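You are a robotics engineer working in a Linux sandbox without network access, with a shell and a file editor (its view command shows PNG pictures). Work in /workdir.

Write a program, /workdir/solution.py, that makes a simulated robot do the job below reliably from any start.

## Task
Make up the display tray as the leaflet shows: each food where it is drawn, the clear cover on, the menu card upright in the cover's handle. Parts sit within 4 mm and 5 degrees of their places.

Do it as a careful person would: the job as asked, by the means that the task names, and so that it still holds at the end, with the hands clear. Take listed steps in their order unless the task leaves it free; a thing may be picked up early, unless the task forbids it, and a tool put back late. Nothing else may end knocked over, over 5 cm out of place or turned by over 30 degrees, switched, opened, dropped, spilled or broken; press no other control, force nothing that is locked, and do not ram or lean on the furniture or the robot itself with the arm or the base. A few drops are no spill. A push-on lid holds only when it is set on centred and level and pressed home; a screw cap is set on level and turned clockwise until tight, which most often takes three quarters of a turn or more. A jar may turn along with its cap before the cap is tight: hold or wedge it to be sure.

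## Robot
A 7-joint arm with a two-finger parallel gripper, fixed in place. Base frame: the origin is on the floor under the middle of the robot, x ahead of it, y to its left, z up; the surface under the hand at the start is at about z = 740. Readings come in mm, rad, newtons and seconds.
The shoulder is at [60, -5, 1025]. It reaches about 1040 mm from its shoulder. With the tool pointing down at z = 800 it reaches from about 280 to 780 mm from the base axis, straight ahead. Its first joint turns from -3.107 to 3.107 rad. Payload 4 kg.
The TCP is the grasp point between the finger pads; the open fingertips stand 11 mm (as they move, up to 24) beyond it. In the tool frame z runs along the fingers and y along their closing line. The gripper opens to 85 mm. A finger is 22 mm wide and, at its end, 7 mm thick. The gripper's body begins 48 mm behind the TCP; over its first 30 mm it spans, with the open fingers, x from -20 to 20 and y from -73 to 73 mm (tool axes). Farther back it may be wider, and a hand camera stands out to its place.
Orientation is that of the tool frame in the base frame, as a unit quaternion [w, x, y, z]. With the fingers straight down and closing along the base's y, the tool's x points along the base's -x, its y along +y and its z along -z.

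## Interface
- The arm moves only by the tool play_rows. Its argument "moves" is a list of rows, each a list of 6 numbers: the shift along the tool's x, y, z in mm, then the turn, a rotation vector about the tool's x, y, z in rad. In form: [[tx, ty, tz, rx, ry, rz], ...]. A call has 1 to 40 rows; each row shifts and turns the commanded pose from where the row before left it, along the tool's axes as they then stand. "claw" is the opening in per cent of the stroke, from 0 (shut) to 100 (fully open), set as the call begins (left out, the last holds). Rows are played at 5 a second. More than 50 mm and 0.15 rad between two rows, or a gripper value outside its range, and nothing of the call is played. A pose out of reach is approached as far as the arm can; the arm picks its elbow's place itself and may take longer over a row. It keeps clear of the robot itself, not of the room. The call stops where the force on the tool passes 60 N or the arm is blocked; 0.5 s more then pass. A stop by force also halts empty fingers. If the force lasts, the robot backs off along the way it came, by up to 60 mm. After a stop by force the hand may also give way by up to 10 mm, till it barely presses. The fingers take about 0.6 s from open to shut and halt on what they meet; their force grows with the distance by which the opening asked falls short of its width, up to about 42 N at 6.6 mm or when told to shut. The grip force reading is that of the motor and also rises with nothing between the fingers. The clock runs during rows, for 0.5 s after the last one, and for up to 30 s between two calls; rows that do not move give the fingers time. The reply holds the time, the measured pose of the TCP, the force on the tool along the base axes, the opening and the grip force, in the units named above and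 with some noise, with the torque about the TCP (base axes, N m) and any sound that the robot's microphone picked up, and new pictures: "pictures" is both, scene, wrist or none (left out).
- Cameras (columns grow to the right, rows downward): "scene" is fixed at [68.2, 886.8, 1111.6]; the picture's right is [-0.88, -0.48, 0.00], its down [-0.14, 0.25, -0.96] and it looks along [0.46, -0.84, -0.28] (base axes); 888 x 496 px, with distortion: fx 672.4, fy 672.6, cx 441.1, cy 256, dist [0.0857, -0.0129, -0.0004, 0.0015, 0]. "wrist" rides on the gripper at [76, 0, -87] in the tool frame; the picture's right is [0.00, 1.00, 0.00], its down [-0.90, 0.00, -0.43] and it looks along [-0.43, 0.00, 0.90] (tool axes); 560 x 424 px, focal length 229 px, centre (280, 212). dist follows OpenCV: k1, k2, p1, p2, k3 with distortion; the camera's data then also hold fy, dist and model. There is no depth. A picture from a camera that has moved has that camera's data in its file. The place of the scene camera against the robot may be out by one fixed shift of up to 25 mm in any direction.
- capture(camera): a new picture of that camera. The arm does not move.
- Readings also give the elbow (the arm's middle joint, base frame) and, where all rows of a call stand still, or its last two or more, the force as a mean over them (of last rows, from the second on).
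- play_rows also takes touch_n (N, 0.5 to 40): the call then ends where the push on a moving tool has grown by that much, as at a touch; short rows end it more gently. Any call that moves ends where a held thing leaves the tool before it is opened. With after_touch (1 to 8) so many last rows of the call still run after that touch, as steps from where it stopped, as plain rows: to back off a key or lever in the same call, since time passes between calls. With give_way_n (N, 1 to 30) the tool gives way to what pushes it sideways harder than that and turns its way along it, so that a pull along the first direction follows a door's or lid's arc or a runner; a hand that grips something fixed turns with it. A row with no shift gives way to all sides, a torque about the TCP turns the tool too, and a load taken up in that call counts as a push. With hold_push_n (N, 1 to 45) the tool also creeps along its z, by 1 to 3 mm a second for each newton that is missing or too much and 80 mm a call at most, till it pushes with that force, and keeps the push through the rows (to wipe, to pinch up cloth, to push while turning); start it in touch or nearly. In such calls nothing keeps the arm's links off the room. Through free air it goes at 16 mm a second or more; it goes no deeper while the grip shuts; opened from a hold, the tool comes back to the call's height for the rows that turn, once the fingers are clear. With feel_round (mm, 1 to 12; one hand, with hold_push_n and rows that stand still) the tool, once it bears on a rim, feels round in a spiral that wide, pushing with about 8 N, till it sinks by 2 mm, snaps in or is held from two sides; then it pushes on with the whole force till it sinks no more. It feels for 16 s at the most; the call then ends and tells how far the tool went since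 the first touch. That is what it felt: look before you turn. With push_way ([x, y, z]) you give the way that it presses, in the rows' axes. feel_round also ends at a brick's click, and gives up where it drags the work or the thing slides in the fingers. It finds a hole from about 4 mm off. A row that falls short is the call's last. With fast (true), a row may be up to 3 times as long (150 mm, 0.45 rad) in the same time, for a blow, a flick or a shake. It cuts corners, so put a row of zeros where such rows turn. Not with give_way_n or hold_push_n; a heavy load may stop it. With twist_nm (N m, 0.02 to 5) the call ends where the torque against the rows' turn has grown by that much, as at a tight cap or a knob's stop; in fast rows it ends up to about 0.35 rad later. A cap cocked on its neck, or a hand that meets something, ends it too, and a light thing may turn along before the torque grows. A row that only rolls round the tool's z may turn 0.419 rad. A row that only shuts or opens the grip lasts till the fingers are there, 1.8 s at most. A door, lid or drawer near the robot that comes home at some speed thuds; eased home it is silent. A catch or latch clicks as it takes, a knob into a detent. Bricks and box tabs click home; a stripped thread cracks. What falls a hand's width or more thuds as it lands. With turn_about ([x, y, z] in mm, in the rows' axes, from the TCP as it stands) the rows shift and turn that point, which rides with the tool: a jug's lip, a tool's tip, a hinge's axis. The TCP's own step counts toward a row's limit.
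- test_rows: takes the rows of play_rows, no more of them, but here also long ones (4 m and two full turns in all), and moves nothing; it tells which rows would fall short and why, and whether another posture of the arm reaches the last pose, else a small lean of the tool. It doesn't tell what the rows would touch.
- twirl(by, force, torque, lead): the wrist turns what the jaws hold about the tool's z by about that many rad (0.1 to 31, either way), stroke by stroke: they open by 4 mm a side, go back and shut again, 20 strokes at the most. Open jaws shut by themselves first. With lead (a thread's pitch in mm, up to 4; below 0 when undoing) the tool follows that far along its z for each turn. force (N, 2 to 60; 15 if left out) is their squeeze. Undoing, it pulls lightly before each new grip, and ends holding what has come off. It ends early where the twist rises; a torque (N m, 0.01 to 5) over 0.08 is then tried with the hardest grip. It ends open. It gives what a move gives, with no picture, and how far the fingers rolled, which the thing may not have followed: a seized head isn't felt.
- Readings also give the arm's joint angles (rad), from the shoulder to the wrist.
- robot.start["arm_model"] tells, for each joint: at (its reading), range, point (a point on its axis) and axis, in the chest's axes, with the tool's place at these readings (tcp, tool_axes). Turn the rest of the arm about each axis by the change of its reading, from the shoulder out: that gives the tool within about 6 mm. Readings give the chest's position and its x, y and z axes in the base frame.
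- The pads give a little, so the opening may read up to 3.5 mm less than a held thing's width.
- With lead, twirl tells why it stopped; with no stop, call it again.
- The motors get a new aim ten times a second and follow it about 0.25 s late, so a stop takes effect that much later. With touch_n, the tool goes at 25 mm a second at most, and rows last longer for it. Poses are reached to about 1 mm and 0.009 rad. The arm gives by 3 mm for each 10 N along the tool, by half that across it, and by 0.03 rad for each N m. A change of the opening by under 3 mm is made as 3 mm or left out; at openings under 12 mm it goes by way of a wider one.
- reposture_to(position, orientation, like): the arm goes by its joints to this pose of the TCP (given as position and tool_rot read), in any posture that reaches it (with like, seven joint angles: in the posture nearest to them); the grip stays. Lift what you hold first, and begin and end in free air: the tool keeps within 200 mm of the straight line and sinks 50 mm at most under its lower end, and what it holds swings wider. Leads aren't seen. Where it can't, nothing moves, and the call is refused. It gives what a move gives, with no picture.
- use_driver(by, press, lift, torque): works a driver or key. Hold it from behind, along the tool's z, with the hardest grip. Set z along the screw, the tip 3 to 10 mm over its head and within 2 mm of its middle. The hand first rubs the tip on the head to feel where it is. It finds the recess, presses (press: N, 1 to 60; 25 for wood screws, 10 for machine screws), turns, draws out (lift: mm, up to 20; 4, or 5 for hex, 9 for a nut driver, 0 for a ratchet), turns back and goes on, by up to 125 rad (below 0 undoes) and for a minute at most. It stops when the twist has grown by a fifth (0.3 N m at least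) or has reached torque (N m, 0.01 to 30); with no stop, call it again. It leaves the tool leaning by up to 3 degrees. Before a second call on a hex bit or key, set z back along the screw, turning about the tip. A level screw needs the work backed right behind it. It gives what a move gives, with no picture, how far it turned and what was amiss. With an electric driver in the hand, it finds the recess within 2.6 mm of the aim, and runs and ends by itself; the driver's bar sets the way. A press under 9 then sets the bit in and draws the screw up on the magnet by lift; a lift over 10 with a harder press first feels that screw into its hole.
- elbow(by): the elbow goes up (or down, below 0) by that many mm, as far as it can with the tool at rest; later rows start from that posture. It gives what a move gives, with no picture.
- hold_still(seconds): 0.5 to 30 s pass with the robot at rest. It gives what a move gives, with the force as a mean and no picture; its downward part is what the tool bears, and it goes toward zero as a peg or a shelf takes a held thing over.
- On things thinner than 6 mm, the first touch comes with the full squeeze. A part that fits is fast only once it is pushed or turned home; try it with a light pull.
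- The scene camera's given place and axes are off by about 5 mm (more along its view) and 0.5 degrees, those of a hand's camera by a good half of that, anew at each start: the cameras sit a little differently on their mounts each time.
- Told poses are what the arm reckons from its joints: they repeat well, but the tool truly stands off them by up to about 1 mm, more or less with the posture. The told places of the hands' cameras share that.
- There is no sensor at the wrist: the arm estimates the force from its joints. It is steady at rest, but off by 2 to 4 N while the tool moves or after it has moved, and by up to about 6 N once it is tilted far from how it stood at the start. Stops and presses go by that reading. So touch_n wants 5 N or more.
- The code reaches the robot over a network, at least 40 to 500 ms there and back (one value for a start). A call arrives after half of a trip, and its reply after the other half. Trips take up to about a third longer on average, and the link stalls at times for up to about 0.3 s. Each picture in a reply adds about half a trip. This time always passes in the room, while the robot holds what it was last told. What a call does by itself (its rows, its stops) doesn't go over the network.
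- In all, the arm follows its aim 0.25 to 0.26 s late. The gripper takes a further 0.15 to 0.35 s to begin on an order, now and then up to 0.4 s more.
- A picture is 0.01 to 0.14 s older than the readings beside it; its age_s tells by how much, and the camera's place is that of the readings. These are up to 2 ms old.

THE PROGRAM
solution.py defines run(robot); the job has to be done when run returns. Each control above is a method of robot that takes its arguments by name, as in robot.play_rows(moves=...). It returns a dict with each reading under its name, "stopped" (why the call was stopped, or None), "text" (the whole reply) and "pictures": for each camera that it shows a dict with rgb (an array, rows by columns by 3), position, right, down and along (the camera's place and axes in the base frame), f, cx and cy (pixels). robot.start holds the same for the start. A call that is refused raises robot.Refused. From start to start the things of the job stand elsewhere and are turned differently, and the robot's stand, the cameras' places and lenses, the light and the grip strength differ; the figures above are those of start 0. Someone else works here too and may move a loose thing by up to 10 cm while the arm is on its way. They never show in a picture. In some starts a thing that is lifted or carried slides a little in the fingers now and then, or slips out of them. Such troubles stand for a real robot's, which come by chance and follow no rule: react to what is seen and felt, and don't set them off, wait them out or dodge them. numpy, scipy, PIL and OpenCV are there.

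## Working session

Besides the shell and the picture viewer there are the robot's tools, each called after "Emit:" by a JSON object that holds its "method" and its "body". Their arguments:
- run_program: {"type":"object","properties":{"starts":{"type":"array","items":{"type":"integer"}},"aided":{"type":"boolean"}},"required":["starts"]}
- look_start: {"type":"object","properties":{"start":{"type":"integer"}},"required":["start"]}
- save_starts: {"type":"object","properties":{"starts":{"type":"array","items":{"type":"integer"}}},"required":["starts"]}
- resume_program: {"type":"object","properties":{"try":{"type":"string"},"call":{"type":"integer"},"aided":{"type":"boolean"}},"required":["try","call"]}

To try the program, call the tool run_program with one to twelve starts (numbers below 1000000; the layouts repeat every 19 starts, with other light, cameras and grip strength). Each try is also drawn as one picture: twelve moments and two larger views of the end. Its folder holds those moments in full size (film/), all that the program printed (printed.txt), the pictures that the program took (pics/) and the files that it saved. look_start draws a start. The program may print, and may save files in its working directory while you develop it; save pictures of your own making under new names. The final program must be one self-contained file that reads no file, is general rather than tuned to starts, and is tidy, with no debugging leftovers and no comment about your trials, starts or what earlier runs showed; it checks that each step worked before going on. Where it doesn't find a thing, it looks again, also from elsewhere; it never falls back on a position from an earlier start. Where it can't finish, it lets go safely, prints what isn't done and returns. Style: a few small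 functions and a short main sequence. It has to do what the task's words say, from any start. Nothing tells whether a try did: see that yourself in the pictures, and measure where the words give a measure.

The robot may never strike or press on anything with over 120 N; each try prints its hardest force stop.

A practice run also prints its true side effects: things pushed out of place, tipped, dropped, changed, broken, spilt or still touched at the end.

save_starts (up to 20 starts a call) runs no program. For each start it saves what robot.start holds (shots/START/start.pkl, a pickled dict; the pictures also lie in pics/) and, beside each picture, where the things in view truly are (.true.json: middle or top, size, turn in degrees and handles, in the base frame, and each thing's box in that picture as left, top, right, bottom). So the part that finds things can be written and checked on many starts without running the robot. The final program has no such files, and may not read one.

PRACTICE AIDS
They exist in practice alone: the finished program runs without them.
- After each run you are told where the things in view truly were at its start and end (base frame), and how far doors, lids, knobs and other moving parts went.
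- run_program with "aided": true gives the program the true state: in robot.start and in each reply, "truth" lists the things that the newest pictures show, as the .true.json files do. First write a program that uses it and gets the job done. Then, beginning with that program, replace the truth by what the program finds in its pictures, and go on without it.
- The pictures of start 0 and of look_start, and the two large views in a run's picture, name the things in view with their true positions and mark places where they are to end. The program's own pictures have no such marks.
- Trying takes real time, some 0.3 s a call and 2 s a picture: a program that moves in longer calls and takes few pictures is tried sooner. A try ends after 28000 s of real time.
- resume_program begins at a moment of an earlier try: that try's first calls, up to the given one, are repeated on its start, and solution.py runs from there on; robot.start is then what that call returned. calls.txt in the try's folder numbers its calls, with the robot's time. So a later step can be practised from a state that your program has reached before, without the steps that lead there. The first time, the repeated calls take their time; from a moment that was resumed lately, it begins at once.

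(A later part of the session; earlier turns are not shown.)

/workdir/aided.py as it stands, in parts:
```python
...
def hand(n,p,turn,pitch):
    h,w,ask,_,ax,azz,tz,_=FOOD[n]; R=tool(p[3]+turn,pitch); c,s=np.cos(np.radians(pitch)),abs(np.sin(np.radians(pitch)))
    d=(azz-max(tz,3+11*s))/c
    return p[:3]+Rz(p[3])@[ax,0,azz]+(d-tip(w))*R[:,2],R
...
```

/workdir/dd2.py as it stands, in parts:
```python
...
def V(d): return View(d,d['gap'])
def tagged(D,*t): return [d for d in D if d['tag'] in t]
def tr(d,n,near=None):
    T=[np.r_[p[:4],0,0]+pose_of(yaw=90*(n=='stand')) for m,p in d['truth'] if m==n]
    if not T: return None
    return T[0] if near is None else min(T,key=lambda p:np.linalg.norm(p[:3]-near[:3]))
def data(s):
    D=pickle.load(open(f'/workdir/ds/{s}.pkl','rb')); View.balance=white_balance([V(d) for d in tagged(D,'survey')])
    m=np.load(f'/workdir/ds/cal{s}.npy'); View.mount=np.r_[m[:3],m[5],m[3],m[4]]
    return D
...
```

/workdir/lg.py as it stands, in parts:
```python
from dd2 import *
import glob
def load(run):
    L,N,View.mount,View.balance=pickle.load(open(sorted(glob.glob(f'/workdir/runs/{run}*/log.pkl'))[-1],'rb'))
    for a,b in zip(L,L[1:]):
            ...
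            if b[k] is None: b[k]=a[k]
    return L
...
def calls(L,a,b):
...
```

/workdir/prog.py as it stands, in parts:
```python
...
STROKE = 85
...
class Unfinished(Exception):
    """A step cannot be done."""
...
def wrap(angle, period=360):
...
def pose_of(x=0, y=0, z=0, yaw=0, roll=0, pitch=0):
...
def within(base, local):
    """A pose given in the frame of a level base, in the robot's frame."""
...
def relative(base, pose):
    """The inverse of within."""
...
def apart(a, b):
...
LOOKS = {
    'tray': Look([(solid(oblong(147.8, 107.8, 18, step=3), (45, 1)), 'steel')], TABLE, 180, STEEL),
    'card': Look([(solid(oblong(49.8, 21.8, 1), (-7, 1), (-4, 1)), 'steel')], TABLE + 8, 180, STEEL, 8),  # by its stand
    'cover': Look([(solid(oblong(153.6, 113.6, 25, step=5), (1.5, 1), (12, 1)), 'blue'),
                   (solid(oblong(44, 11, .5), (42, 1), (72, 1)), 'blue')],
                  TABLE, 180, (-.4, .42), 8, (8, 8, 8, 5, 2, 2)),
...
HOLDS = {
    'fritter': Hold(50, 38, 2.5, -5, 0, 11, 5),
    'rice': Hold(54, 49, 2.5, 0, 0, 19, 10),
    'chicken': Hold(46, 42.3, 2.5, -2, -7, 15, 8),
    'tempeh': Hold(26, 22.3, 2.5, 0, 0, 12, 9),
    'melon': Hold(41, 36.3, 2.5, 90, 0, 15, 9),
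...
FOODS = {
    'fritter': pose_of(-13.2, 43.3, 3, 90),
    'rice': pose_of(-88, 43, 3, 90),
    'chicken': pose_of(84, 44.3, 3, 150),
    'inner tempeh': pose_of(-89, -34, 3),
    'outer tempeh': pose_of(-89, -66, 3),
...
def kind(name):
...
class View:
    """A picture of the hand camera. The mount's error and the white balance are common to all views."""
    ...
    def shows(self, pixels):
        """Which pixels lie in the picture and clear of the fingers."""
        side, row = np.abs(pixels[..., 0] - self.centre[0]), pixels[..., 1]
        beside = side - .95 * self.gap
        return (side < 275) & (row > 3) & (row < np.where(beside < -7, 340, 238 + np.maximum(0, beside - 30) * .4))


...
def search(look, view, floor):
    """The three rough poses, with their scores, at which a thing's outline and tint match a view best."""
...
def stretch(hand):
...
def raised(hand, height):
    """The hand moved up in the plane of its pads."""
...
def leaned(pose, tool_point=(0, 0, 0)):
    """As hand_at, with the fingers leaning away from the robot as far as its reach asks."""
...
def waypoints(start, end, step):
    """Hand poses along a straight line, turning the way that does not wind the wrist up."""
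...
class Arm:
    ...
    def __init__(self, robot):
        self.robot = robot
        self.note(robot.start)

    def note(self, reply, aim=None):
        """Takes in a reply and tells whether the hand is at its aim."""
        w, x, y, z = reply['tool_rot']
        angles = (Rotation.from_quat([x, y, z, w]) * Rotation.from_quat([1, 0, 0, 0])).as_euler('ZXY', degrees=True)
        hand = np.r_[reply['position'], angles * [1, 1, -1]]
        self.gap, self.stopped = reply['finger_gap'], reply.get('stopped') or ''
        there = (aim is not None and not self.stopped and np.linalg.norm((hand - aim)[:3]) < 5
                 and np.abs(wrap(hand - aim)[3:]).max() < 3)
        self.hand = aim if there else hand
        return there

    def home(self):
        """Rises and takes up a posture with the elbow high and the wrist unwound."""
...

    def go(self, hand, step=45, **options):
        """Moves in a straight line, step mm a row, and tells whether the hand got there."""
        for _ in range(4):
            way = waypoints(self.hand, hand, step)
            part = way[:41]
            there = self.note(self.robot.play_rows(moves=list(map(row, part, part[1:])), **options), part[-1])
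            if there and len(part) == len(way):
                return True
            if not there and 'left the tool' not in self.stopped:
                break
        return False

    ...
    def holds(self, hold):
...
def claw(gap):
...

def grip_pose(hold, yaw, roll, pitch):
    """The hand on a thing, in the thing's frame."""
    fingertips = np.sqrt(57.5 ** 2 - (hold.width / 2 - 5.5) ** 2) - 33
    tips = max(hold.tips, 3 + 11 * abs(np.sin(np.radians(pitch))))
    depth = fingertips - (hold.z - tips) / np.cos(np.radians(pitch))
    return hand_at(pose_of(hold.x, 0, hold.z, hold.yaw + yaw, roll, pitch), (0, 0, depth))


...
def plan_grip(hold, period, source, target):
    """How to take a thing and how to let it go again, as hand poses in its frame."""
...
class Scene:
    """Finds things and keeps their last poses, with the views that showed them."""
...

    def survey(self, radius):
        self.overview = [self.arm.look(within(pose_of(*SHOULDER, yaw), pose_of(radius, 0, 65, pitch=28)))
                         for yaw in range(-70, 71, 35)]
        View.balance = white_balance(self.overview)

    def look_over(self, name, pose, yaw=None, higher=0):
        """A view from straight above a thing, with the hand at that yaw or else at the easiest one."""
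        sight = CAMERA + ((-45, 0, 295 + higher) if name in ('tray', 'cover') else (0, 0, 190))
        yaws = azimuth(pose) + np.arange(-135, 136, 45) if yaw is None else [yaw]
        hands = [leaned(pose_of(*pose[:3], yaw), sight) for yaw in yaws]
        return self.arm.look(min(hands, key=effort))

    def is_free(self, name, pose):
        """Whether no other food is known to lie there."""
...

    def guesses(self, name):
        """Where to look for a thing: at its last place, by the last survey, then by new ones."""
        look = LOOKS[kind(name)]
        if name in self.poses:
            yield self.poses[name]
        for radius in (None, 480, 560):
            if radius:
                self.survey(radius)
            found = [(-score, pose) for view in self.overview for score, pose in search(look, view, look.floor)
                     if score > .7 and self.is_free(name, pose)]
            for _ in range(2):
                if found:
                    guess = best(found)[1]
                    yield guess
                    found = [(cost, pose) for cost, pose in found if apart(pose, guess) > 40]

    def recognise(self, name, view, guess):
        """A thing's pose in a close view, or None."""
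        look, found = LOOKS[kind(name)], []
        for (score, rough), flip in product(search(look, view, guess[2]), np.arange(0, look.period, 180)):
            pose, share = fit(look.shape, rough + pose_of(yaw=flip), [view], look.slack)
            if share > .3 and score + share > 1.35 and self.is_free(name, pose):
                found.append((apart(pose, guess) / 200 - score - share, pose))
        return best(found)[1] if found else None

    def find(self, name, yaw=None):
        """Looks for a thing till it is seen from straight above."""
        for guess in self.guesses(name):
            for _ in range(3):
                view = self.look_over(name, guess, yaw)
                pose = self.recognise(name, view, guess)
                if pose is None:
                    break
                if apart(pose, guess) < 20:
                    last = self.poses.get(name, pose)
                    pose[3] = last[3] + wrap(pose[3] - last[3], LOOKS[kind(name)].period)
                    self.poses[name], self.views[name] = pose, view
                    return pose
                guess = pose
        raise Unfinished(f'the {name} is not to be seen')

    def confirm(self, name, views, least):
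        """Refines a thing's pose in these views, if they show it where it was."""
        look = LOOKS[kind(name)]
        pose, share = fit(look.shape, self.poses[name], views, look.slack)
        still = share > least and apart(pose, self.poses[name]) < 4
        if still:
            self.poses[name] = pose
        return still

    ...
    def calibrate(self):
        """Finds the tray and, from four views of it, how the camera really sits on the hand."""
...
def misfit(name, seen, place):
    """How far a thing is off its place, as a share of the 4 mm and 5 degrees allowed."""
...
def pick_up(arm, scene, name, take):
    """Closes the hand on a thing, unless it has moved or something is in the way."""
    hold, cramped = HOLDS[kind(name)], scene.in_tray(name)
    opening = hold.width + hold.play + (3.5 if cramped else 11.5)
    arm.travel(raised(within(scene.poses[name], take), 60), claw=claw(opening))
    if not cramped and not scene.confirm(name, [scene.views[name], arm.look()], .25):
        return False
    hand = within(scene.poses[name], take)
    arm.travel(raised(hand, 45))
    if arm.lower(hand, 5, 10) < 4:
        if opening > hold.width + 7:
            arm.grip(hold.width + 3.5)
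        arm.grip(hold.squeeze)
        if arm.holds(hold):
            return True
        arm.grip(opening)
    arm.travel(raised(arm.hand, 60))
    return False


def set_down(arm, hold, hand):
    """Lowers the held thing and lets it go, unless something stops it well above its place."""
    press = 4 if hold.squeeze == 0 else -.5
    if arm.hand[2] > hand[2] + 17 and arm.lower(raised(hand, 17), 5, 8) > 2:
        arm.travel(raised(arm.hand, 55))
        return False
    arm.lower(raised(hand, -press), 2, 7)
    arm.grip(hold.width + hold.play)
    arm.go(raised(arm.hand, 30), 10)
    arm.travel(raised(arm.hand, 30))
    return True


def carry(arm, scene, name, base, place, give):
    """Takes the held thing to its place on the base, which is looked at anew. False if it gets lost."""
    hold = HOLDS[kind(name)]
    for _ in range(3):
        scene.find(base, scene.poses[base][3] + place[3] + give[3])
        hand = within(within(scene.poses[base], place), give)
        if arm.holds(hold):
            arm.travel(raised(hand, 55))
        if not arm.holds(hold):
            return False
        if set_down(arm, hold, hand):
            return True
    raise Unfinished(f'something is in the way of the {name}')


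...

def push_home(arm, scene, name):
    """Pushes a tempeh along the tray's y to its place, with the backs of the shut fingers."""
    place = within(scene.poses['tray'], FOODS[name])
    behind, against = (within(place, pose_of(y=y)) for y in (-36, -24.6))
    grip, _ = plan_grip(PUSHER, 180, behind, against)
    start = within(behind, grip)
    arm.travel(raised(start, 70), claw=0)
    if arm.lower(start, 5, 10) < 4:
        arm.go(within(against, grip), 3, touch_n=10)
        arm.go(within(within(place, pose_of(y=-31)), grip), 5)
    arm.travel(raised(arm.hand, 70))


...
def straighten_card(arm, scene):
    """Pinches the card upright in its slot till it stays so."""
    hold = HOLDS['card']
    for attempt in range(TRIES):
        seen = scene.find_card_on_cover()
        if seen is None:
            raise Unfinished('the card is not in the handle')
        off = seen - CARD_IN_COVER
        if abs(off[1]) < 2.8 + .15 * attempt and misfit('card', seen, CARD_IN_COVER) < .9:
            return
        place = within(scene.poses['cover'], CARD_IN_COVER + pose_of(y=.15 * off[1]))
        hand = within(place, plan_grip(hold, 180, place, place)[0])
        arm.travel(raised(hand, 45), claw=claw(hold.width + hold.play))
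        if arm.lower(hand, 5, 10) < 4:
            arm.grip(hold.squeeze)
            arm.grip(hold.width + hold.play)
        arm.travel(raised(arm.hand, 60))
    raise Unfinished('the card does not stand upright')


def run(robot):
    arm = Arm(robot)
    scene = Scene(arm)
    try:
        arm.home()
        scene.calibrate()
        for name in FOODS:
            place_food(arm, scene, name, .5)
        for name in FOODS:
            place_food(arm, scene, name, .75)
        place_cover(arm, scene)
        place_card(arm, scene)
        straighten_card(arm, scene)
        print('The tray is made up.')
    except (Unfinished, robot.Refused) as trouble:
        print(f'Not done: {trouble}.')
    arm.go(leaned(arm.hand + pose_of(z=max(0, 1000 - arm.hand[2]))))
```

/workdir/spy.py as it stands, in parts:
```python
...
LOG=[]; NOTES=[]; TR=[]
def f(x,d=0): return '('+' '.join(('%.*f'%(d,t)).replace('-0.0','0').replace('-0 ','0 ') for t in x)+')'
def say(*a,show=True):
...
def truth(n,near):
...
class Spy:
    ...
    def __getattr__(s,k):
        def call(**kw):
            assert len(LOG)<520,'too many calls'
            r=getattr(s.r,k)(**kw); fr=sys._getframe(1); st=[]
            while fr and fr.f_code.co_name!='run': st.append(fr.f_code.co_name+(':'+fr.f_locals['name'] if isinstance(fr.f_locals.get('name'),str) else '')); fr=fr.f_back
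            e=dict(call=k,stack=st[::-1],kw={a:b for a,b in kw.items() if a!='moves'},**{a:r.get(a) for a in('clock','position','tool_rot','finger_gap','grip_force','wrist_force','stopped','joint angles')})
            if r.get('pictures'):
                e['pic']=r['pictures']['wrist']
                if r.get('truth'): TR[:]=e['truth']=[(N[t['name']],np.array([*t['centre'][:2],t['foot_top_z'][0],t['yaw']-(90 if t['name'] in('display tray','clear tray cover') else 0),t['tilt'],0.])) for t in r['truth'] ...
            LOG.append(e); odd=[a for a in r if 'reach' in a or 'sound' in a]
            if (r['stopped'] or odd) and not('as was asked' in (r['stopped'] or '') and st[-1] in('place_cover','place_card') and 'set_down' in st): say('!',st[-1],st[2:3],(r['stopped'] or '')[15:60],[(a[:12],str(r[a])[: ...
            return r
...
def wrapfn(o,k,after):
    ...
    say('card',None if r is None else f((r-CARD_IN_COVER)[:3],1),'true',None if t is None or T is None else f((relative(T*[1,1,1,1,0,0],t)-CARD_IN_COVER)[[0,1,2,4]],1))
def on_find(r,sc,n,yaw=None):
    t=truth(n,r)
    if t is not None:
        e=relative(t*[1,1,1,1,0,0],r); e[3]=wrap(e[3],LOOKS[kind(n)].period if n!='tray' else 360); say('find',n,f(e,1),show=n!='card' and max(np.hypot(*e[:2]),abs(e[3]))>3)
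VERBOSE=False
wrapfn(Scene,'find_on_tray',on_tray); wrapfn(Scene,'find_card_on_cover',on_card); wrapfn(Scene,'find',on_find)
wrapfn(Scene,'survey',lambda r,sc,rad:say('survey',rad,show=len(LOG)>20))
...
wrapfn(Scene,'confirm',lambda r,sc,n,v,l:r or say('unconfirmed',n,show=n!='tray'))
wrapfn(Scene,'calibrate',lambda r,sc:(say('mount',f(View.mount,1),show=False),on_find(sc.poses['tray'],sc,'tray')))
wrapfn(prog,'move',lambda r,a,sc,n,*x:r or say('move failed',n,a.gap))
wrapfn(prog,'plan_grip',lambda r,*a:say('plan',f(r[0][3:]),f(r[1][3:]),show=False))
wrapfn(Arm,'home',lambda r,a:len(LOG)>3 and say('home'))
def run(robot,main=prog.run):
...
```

View /workdir/v/a.png

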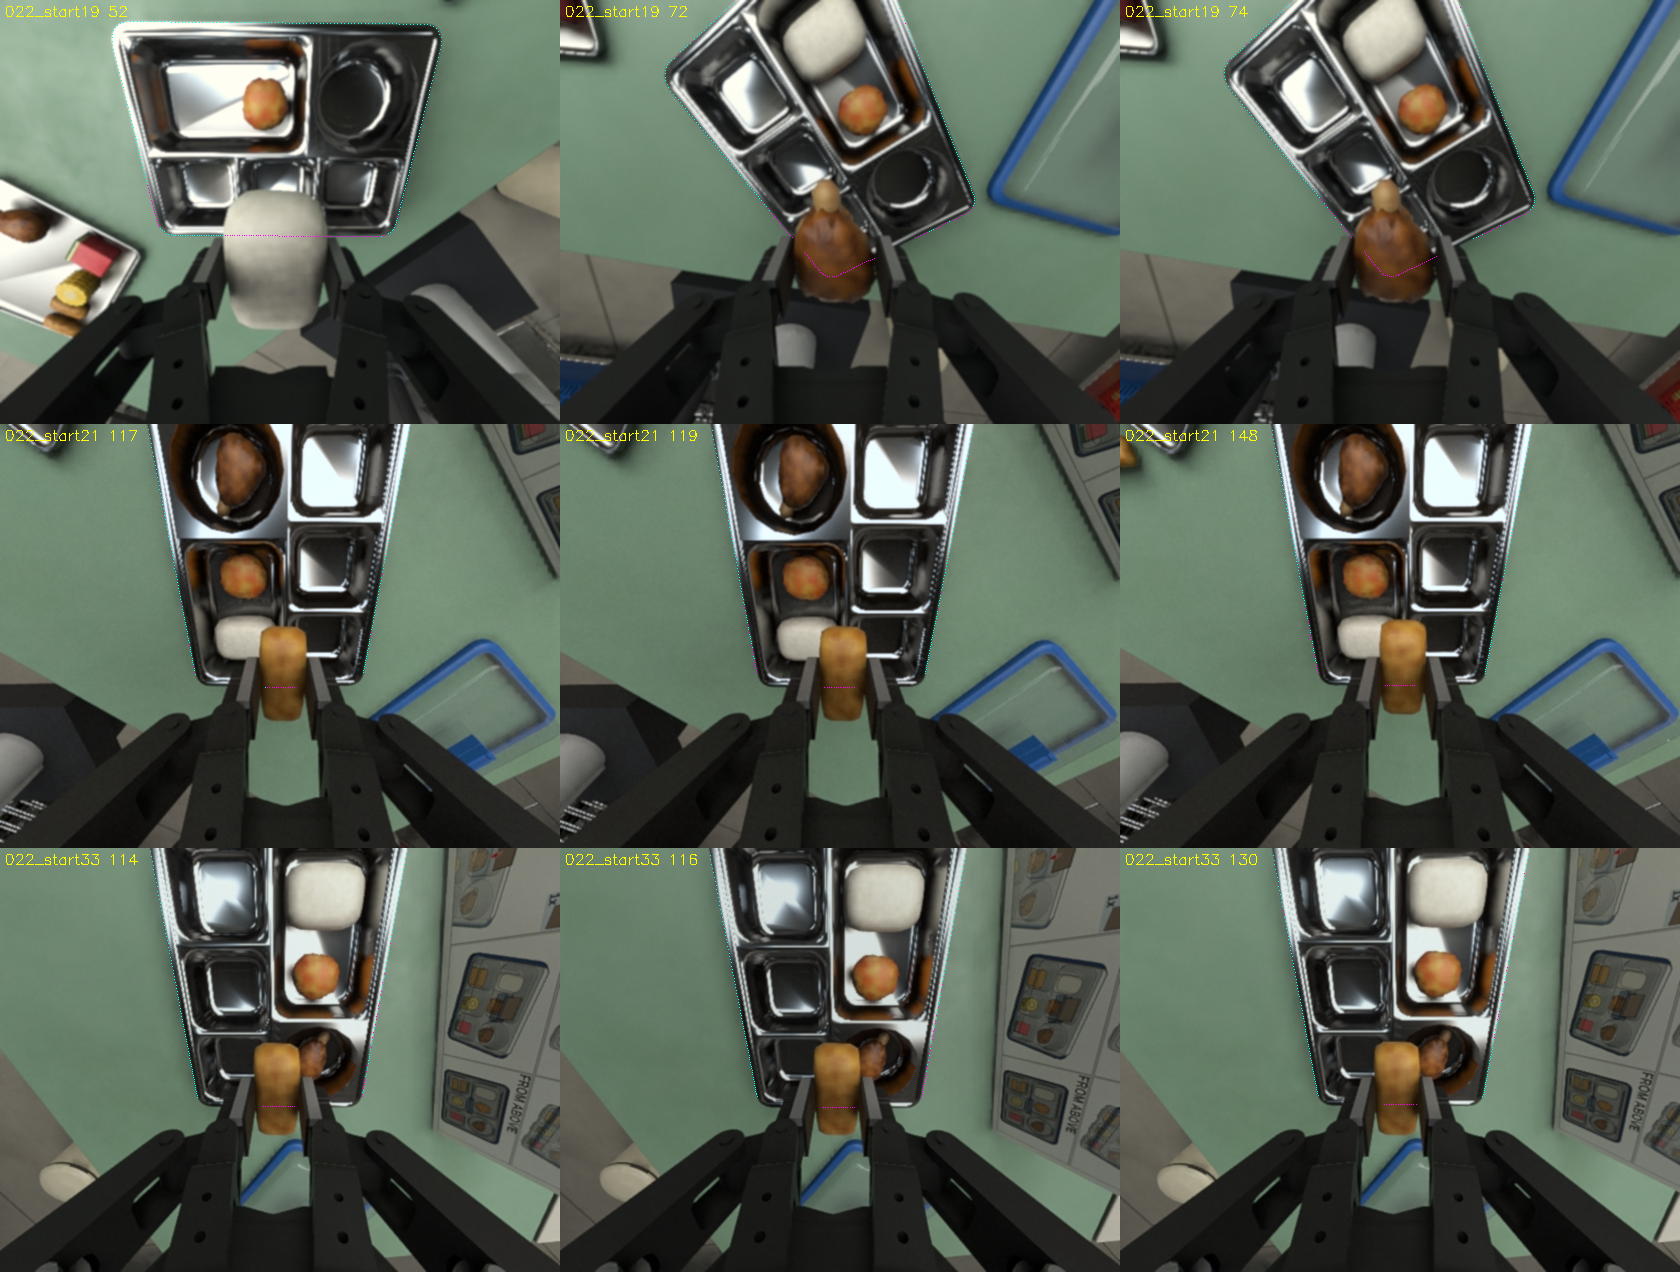

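```bash
cd /workdir && cat > t.py <<'E'
from lg import *
def inhand(L,a,b,n):
    for i,e in enumerate(L[a-1:b],a):
        x=''
        if 'pic' in e:
            w,xx,y,z=e['tool_rot']; R=Rotation.from_quat([xx,y,z,w]).as_matrix(); P=np.array(e['position']); T=[p for m,p in e['truth'] if m==n]
            if T: p=min(T,key=lambda p:np.linalg.norm(p[:3]-P)); x=((p[:3]-P)@R).round(1),p[4]
        if x or e['stopped'] or 'grip' in e['stack']: print(i,'%.0f'%e['clock'],np.round(e['position']),e['finger_gap'],e['grip_force'],np.round(e['joint angles'],1),x,(e['stopped'] or '')[15:40])
inhand(load('022_start21'),112,122,'tempeh'); inhand(load('022_start21'),143,153,'tempeh'); inhand(load('022_start19'),67,101,'chicken'); inhand(load('022_start33'),110,155,'tempeh')
E
python3 t.py
```

```text
112 225 [ 644. -170.  775.] 29.6 0.0 [-0.5  1.  -0.5  1.2  0.5  1.  -0.7]  
113 227 [ 644. -170.  775.] 24.8 7.9 [-0.5  1.  -0.5  1.2  0.5  1.  -0.7]  
117 232 [ 349. -483.  945.] 24.8 7.8 [-1.4  0.8 -0.8  1.2  0.6  1.3  0.7] (array([-2.8,  0.8, 30.4]), np.float64(0.0)) 
119 242 [ 351. -480.  946.] 24.8 8.0 [-1.4  0.8 -0.8  1.2  0.5  1.3  0.6] (array([-2.6,  0.6, 30.5]), np.float64(0.0)) 
121 248 [706. 266. 945.] 24.8 8.0 [ 0.3  1.1 -0.6  0.3  0.6  1.7 -0.5] (array([-2.6,  0.2, 32.6]), np.float64(2.0)) 
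122 252 [ 428. -148. 1027.] 21.8 0.1 [-0.8  0.1 -0.6  1.9  0.2  0.9 -0.5]  12: the held thing left t
143 295 [ 678. -127.  777.] 29.6 0.1 [ 0.   1.1  0.6  1.1 -0.6  1.1 -0.3]  
144 297 [ 678. -127.  777.] 24.8 8.9 [ 0.   1.1  0.6  1.1 -0.6  1.1 -0.3]  
148 302 [ 349. -482.  947.] 24.8 8.3 [-0.8  0.7  0.5  1.2 -0.3  1.3  1.2] (array([-0.2,  0.4, 33.4]), np.float64(1.0)) 
150 312 [ 349. -479.  947.] 24.8 8.8 [-0.8  0.7  0.5  1.2 -0.3  1.3  1.2] (array([-0.1,  0.7, 33.4]), np.float64(1.0)) 
152 319 [486. 439. 949.] 24.8 8.6 [ 0.9  0.8  0.2  1.  -0.2  1.4 -0.7] (array([ 1.5,  0.9, 32.6]), np.float64(1.0)) 
153 322 [ 382.   87. 1005.] 21.8 0.0 [ 0.8  0.   0.4  2.   0.2  1.  -1. ]  9: the held thing left th
67 152 [618. 309. 774.] 49.8 0.1 [ 0.4  1.1 -0.3  1.   0.3  1.1 -0.5]  
68 154 [618. 309. 774.] 45.6 8.5 [ 0.4  1.1 -0.3  1.   0.3  1.1 -0.5]  
72 159 [410. -17. 948.] 45.6 8.3 [-0.4  0.3 -0.5  1.9  0.1  1.   0.1] (array([ 6.9, -0.7, 31.2]), np.float64(0.0)) 
74 169 [409. -18. 948.] 45.6 8.3 [-0.4  0.3 -0.4  1.9  0.1  1.   0.1] (array([ 5.9, -0.6, 30.7]), np.float64(0.0)) 
76 175 [402. 704. 936.] 44.8 7.2 [ 1.1  1.2 -0.4  0.3  0.4  1.4 -1. ] (array([ 1.5,  7.1, 40.1]), np.float64(16.0)) 
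78 184 [ 226. -451. 1088.] 45.2 7.0 [ 0.7 -0.4  1.5  1.8  0.7  1.  -0.6] (array([-8.6,  0.9, 42.5]), np.float64(27.0)) 
80 187 [ 454. -277. 1089.] 44.5 6.3 [ 1.3 -0.4  1.5  1.8  0.7  1.  -0.6] (array([-10.5,   1.4,  43.1]), np.float64(24.0)) 
82 190 [ 540.   -0. 1090.] 44.5 6.4 [ 1.9 -0.3  1.6  1.8  0.6  0.9 -0.5] (array([-10.7,   1.4,  43.3]), np.float64(24.0)) 
84 193 [ 454.  275. 1090.] 44.5 5.3 [ 2.5 -0.3  1.6  1.8  0.5  0.9 -0.4] (array([-11. ,   1.5,  43.4]), np.float64(24.0)) 
86 197 [ 226.  451. 1091.] 44.5 5.5 [ 2.3  0.1  1.2  1.8 -0.2  0.8  0.2] (array([-11.7,   0.6,  42.5]), np.float64(21.0)) 
88 207 [500. 361. 948.] 44.5 5.9 [ 1.1  0.8  0.9  1.2 -0.6  1.4 -0. ] (array([-0.4,  1.9, 37.2]), np.float64(7.0)) 
90 212 [404. 703. 937.] 44.5 5.7 [ 1.2  1.2  0.8  0.3 -0.8  1.5 -0.8] (array([-1.4,  6.1, 38.8]), np.float64(13.0)) 
92 224 [ 251. -526. 1088.] 44.5 6.1 [-0.5  0.4  1.   1.6 -0.5  0.9  0.4] (array([-12. ,   1.1,  42.5]), np.float64(21.0)) 
94 228 [ 518. -323. 1089.] 44.1 4.5 [-0.   0.3  0.8  1.6 -0.4  0.9  0.3] (array([-12.3,   1.7,  41.9]), np.float64(19.0)) 
96 230 [ 621.   -1. 1090.] 44.1 4.8 [ 0.5  0.3  0.6  1.6 -0.3  0.9  0.2] (array([-13.3,   1. ,  42.6]), np.float64(19.0)) 
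98 234 [ 522.  319. 1091.] 44.1 5.4 [ 0.9  0.3  0.4  1.5 -0.2  0.9  0.1] (array([-13.5,   1.2,  42.7]), np.float64(19.0)) 
100 237 [ 255.  527. 1091.] 44.1 5.2 [ 1.3  0.3  0.1  1.5 -0.1  0.9  0. ] (array([-12.6,   1. ,  42. ]), np.float64(19.0)) 
101 246 [453. 395. 976.] 42.6 0.0 [ 1.   0.6  0.3  1.3 -0.2  1.2 -0.3]  9: the held thing left th
110 220 [518. 201. 777.] 25.2 4.6 [ 0.2  0.8 -0.4  1.6  0.4  0.8 -0.7]  
114 226 [ 591. -202.  948.] 25.2 4.9 [-0.7  0.8 -0.8  1.1  0.6  1.4  1.4] (array([-1.5,  0.2, 34.3]), np.float64(0.0)) 
116 235 [ 592. -200.  948.] 25.2 5.1 [-0.7  0.8 -0.8  1.2  0.6  1.4  1.4] (array([-1.5, -0.3, 33.6]), np.float64(0.0)) 
118 239 [ 808. -189.  940.] 25.2 4.5 [-0.4  1.1 -0.7  0.4  0.7  1.4  1.5] (array([-1.9, -3.1, 36. ]), np.float64(16.0)) 
120 246 [ 224. -452. 1090.] 24.7 4.4 [-1.5  0.1 -0.3  1.8  0.   0.8 -0. ] (array([-10.5,  -0.2,  43.3]), np.float64(24.0)) 
122 248 [ 454. -275. 1090.] 24.7 4.1 [-1.2  0.1 -0.6  1.7  0.1  0.8 -0.1] (array([-10.2,   0.5,  43.4]), np.float64(24.0)) 
124 250 [ 541.    0. 1090.] 24.7 4.5 [-0.8  0.2 -0.9  1.7  0.2  0.8 -0.2] (array([-10.6,   0.3,  43.9]), np.float64(24.0)) 
126 253 [ 453.  275. 1090.] 24.7 3.7 [-0.3  0.2 -1.1  1.7  0.3  0.9 -0.3] (array([-11.3,   0.2,  43.2]), np.float64(24.0)) 
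128 255 [ 225.  452. 1090.] 24.7 4.5 [ 0.2  0.2 -1.2  1.7  0.4  0.9 -0.4] (array([-10.6,  -0.7,  43.6]), np.float64(24.0)) 
130 266 [ 588. -206.  947.] 24.7 3.9 [-0.9  1.  -1.3  1.2  0.9  1.6  1.2] (array([-0.4,  0.7, 36.7]), np.float64(4.0)) 
132 270 [ 807. -190.  940.] 24.7 4.4 [-0.4  1.2 -1.1  0.3  1.1  1.5  1.4] (array([-1. , -3. , 38.7]), np.float64(15.0)) 
134 277 [ 251. -526. 1090.] 24.7 4.3 [-1.9  0.5 -1.1  1.5  0.6  1.  -0.5] (array([-10.8,  -0.1,  44.1]), np.float64(24.0)) 
136 280 [ 519. -321. 1089.] 24.7 4.0 [-1.4  0.5 -1.2  1.5  0.7  1.  -0.5] (array([-10.8,   0.1,  43. ]), np.float64(24.0)) 
138 282 [ 620.    0. 1089.] 24.7 3.8 [-0.8  0.5 -1.3  1.5  0.8  1.1 -0.6] (array([-10.6,   0.4,  43.2]), np.float64(24.0)) 
140 285 [ 520.  322. 1090.] 24.7 4.3 [-0.2  0.6 -1.3  1.5  0.8  1.1 -0.6] (array([-10.8,  -0.8,  43.7]), np.float64(24.0)) 
142 287 [ 253.  527. 1089.] 24.7 4.1 [ 0.4  0.6 -1.3  1.5  0.8  1.1 -0.6] (array([-10.5,   0.1,  43.4]), np.float64(24.0)) 
144 298 [773. 412. 922.] 24.7 4.9 [ 0.4  1.3 -1.1  0.2  1.1  1.3  0.8] (array([-5.4, -5. , 41.8]), np.float64(18.0)) 
146 302 [1008.  249.  882.] 24.7 4.4 [ 0.1  1.5 -1.2  0.3  1.2  0.6  1.3] (array([ -8.5, -16.3,  38.3]), np.float64(53.0)) 
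148 307 [656. 494. 932.] 24.7 4.2 [ 0.5  1.2 -1.   0.4  0.9  1.4  0.5] (array([-4.4, -1.5, 38.8]), np.float64(10.0)) 
152 319 [518. 200. 778.] 29.3 0.0 [-0.   0.9 -0.8  1.6  0.8  0.9 -1. ]  
```

```bash
cd /workdir && python3 - <<'E'
s=open('prog.py').read()
def rep(a,b):
    global s
    assert s.count(a)==1,(s.count(a),a); s=s.replace(a,b)
def between(a,b,new):
    global s
    i=s.index(a); j=s.index(b,i); s=s[:i]+new+s[j:]
rep("""        beside = side - .95 * self.gap
        return (side < 275) & (row > 3) & (row < np.where(beside < -7, 340, 238 + np.maximum(0, beside - 30) * .4))""",
"""        beside = side - .95 * self.gap
        return (side < 275) & (row > 3) & (row < np.where(beside < 30, 238, 250 + beside / 2))""")
rep("""        self.robot = robot
        self.note(robot.start)""","""        self.robot, self.asked = robot, STROKE
        self.note(robot.start)""")
rep("""        self.gap, self.stopped = reply['finger_gap'], reply.get('stopped') or ''
""","""        self.gap, self.stopped = reply['finger_gap'], reply.get('stopped') or ''
        self.holding = self.gap > self.asked + 1 and reply['grip_force'] > 1.5
""")
between("    def go(self, hand","def grip_pose",'''    def play(self, rows, aim, gap=None, **options):
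        if gap is not None:
            self.asked, options['claw'] = gap, 100 * gap / STROKE
        return self.note(self.robot.play_rows(moves=rows, **options), aim)

    def go(self, hand, step=45, **options):
        """Moves in a straight line, step mm a row, and tells whether the hand got there."""
        for _ in range(4):
            way = waypoints(self.hand, hand, step)
            part = way[:41]
            there = self.play(list(map(row, part, part[1:])), part[-1], **options)
            if there and len(part) == len(way):
                return True
            if not there and 'left the tool' not in self.stopped:
                break
        return False

    def travel(self, hand, gap=None):
        """Goes to a pose in free air, by way of home if the straight way fails."""
        if not self.go(leaned(hand), gap=gap):
            self.home()
            above = hand + pose_of(z=max(0, 950 - hand[2]))
            if not (self.go(leaned(above), gap=gap) and self.go(leaned(hand), 5, touch_n=15)):
                raise Unfinished('the arm does not get to where it is needed')

    def lower(self, hand, step, force):
        """Goes down till it is there or touches something; returns the height that is left."""
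        self.go(hand, step, touch_n=force)
        return self.hand[2] - hand[2]

    def grip(self, gap):
        self.play([[0] * 6] * 3, self.hand, gap)

    def look(self, hand=None):
        if hand is not None:
            self.travel(hand)
        return View(self.robot.capture(camera='wrist')['pictures']['wrist'], self.gap)


''')
rep("""    def survey(self, radius):
""","""    def survey(self, radius):
        self.arm.home()
""")
rep("((-45, 0, 295 + higher)","((-85, 0, 295 + higher)")
between("    def guesses(self","    def recognise",'''    def sightings(self, name):
        """The two likeliest places of a thing on which at least two views of the survey agree."""
        look = LOOKS[kind(name)]
        found = [search(look, view, look.floor) for view in self.overview]
        votes = [(sum(max(score * (apart(pose, other) < 25) for score, other in some) for some in found) + own, pose)
                 for own, pose in sum(found, []) if own > .85 and stretch(pose) < 950 and self.is_free(name, pose)]
        places = []
        for vote, pose in sorted(votes, key=lambda vote: -vote[0]):
            if vote > 2.6 and all(apart(pose, other) > 40 for other in places):
                places.append(pose)
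        return places[:2]

    def guesses(self, name):
        """Where to look for a thing: at its last place, by the last survey, then by new ones."""
        if name in self.poses:
            yield self.poses[name]
        elif self.overview:
            yield from self.sightings(name)
        for radius in (480, 560):
            self.survey(radius)
            yield from self.sightings(name)

''')
between("    def find(self, name, yaw","    def confirm",'''    def spot(self, name, guess, yaw=None):
        """Looks for a thing near a guess till it is seen from straight above; tells whether it is."""
        for _ in range(3):
            view = self.look_over(name, guess, yaw)
            pose = self.recognise(name, view, guess)
            if pose is None:
                break
            if apart(pose, guess) < 20:
                last = self.poses.get(name, pose)
                pose[3] = last[3] + wrap(pose[3] - last[3], LOOKS[kind(name)].period)
                self.poses[name], self.views[name] = pose, view
                return True
            guess = pose
        return False

    def find(self, name):
        if not any(self.spot(name, guess) for guess in self.guesses(name)):
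            raise Unfinished(f'the {name} is not to be seen')
        return self.poses[name]

''')
rep("claw=claw(opening))","opening)"); rep("claw=0)","0)"); rep("claw=claw(hold.width + hold.play))","hold.width + hold.play)")
rep("        if arm.holds(hold):\n            return True","        if arm.holding and arm.gap < hold.width + 3:\n            return True")
between("def carry(","def push_home",'''def carry(arm, scene, hold, base, hand):
    """Takes the held thing low over to the base, checks that this is still there, and sets it down.

    hand is the pose for letting go, in the base's frame.
    """
    arm.go(raised(arm.hand, 25), 8)
    arm.travel(raised(arm.hand, 50))
    if arm.holding:
        arm.travel(raised(within(scene.poses[base], hand), 70))
    if arm.holding and (scene.confirm(base, [arm.look()], .35) or scene.spot(base, scene.poses[base], arm.hand[3])):
        arm.travel(raised(within(scene.poses[base], hand), 55))
        return arm.holding and set_down(arm, hold, within(scene.poses[base], hand))
    return False


def nudge(arm, hold, hand):
    """Shifts the held thing by a little, just clear of the floor."""
    arm.go(raised(arm.hand, 4), 2)
    arm.go(raised(hand, 4), 3)
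    return set_down(arm, hold, hand)


def move(arm, scene, name, base, place):
    """Moves a thing to a place on the base and tells whether it was let go there. If not, it is put back."""
    hold, source, target = HOLDS[kind(name)], scene.poses[name], within(scene.poses[base], place)
    take, give = plan_grip(hold, LOOKS[kind(name)].period, source, target)
    if not pick_up(arm, scene, name, take):
        return False
    origin = arm.hand
    try:
        if name in FOODS and misfit(name, source, target) < 4:
            done = nudge(arm, hold, within(target, give))
        else:
            done = carry(arm, scene, hold, base, within(place, give))
    finally:
        if arm.holding:
            arm.travel(raised(origin, 75))
            set_down(arm, hold, origin, insist=True)
    if done:
        scene.poses[name] = within(scene.poses[base], FOODS.get(name, place))
    else:
        scene.find(base)
    return done


''')
rep("def set_down(arm, hold, hand):","def set_down(arm, hold, hand, insist=False):")
rep("arm.lower(raised(hand, 17), 5, 8) > 2:","arm.lower(raised(hand, 17), 5, 8) > 2 and not insist:")
rep("        arm.home()\n        scene.calibrate()","        scene.calibrate()")
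open('prog.py','w').write(s)
s=open('spy.py').read()
rep("def on_find(r,sc,n,yaw=None):\n    t=truth(n,r)","def on_find(ok,sc,n,*a):\n    if not ok: return\n    r=sc.poses[n]; t=truth(n,r)")
rep("wrapfn(Scene,'find',on_find)","wrapfn(Scene,'spot',on_find)"); rep("on_find(sc.poses['tray'],sc,'tray')","on_find(1,sc,'tray')")
rep("wrapfn(Arm,'home',lambda r,a:len(LOG)>3 and say('home'))","wrapfn(Arm,'home',lambda r,a:'travel' in LOG[-1]['stack'] and say('home'))")
rep("f(r['position']))","f(r['position']),r['finger_gap'])")
rep("say('!',st[-1],st[2:3],","say('!',st[-1],[x for x in st[2:5] if x!='h'],")
open('spy.py','w').write(s)
E
cat > t.py <<'E'
from dd2 import *
import sys
for n in sys.argv[1:]:
    out=[]
    for s in range(19):
        D=data(s); sc=Scene(None); sc.overview=[V(d) for d in tagged(D,'survey')]; P=sc.sightings(n)
        T=[p for d in tagged(D,'survey','tray') for m,p in d['truth'] if m==n]; L=tr(tagged(D,'tray')[0],'leaflet')
        o=''.join('+' if min(apart(p,t) for t in T)<25 else '(%s)'%min((apart(p,q),m) for m,q in tagged(D,'tray')[-1]['truth'])[1] for p in P); out.append(o or 'NONE')
    print(n,' '.join(out),flush=True)
E
export OMP_NUM_THREADS=1; (python3 t.py tray cover card rice > a.out &  python3 t.py fritter chicken tempeh corn melon > b.out; wait); cat a.out b.out
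```

```text
tray NONE + + + NONE + + + NONE + + + NONE + + + + + +
cover + + NONE + + NONE + + + + + + + + + + + + +
card + + NONE (tray)(tray) +(tray) + + + (tray) + (tray) (tray) +(tray) + +(tray) NONE +(tray) (tray) (tray)+
rice (tray) (card)(tray) + (tray)(tray) +(tray) (tray) (tray) +(tray) (tray) +(tray) (tray)(tray) (tray)+ NONE (tray)+ (tray)(tray) + (tray) + (tray)+
fritter (chicken)+ +(chicken) +(chicken) +(chicken) +(chicken) +(chicken) + +(chicken) (chicken)+ +(chicken) +(chicken) +(chicken) (chicken)+ +(chicken) (chicken)+ +(chicken) (chicken)+ +(chicken) +(chicken)
chicken + + +(fritter) + + +(fritter) + +(fritter) + + + +(fritter) + +(fritter) +(fritter) +(fritter) + +(fritter) +(fritter)
tempeh ++ ++ ++ ++ ++ ++ ++ ++ ++ + ++ ++ ++ ++ ++ ++ ++ ++ ++
corn + + + + + + + + + NONE +(fritter) + + + + + + + +
melon + + + + NONE + + NONE + NONE + + + NONE + + + + NONE
```

```bash
cd /workdir && cat > t.py <<'E'
from dd2 import *
import sys
from collections import Counter
for n in sys.argv[1:]:
    C=Counter(); M={}; rank=[]
    for s in range(19):
        D=data(s); k=LOOKS[n]; F=sorted([c for d in tagged(D,'survey') for c in search(k,V(d),k.floor)],key=lambda c:-c[0])
        A=tagged(D,'tray')[-1]['truth']+[t for d in tagged(D,'survey') for t in d['truth']]; L=tr(tagged(D,'tray')[0],'leaflet'); P=[]
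        for sc,p in F:
            if sc<.85 or any(apart(p,q)<40 for q in P): continue
            P.append(p); r=relative(L,p); d,m=min((apart(p,q),m) for m,q in A)
            m='TRUE' if min(apart(p,q) for m,q in A if m==n)<25 else 'LEAF' if abs(r[0])<330 and r[1]>-110 and np.hypot(*p[:2])>700 else m if d<150 else 'other'
            C[m]+=1; M.setdefault(m,[]).append(sc)
            if m=='TRUE': rank.append(len(P))
    print(n,{m:(c,round(min(M[m]) if m=='TRUE' else max(M[m]),2)) for m,c in C.items()},'ranks',Counter(rank),flush=True)
E
export OMP_NUM_THREADS=1; (python3 t.py tray cover card rice > a.out &  python3 t.py fritter chicken tempeh corn melon > b.out; wait); cat a.out b.out
```

```text
tray {'TRUE': (15, 0.93), 'tray': (1, 0.91), 'pan': (1, 0.85)} ranks Counter({1: 15})
cover {'TRUE': (18, 0.93)} ranks Counter({1: 18})
card {'tray': (73, 1.21), 'TRUE': (15, 1.0), 'other': (34, 1.17), 'chicken': (5, 1.17), 'card': (2, 1.12), 'rice': (2, 0.96), 'tempeh': (3, 0.97), 'melon': (5, 1.13), 'leaflet': (1, 1.11), 'stand': (1, 1.1)} ranks Counter({1: 8, 2: 3, 3: 2, 5: 2})
rice {'TRUE': (18, 1.16), 'other': (38, 1.1), 'tray': (72, 1.24), 'pan': (6, 0.99), 'card': (1, 1.06), 'LEAF': (2, 0.91), 'melon': (1, 1.09), 'chicken': (2, 1.13)} ranks Counter({1: 18})
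fritter {'TRUE': (19, 1.4), 'chicken': (19, 1.32), 'tempeh': (14, 1.19)} ranks Counter({1: 19})
chicken {'TRUE': (19, 1.26), 'fritter': (14, 1.07)} ranks Counter({1: 19})
tempeh {'TRUE': (37, 1.22)} ranks Counter({1: 19, 2: 18})
corn {'TRUE': (18, 0.9), 'fritter': (1, 0.97)} ranks Counter({1: 18})
melon {'TRUE': (15, 0.93)} ranks Counter({1: 15})
```

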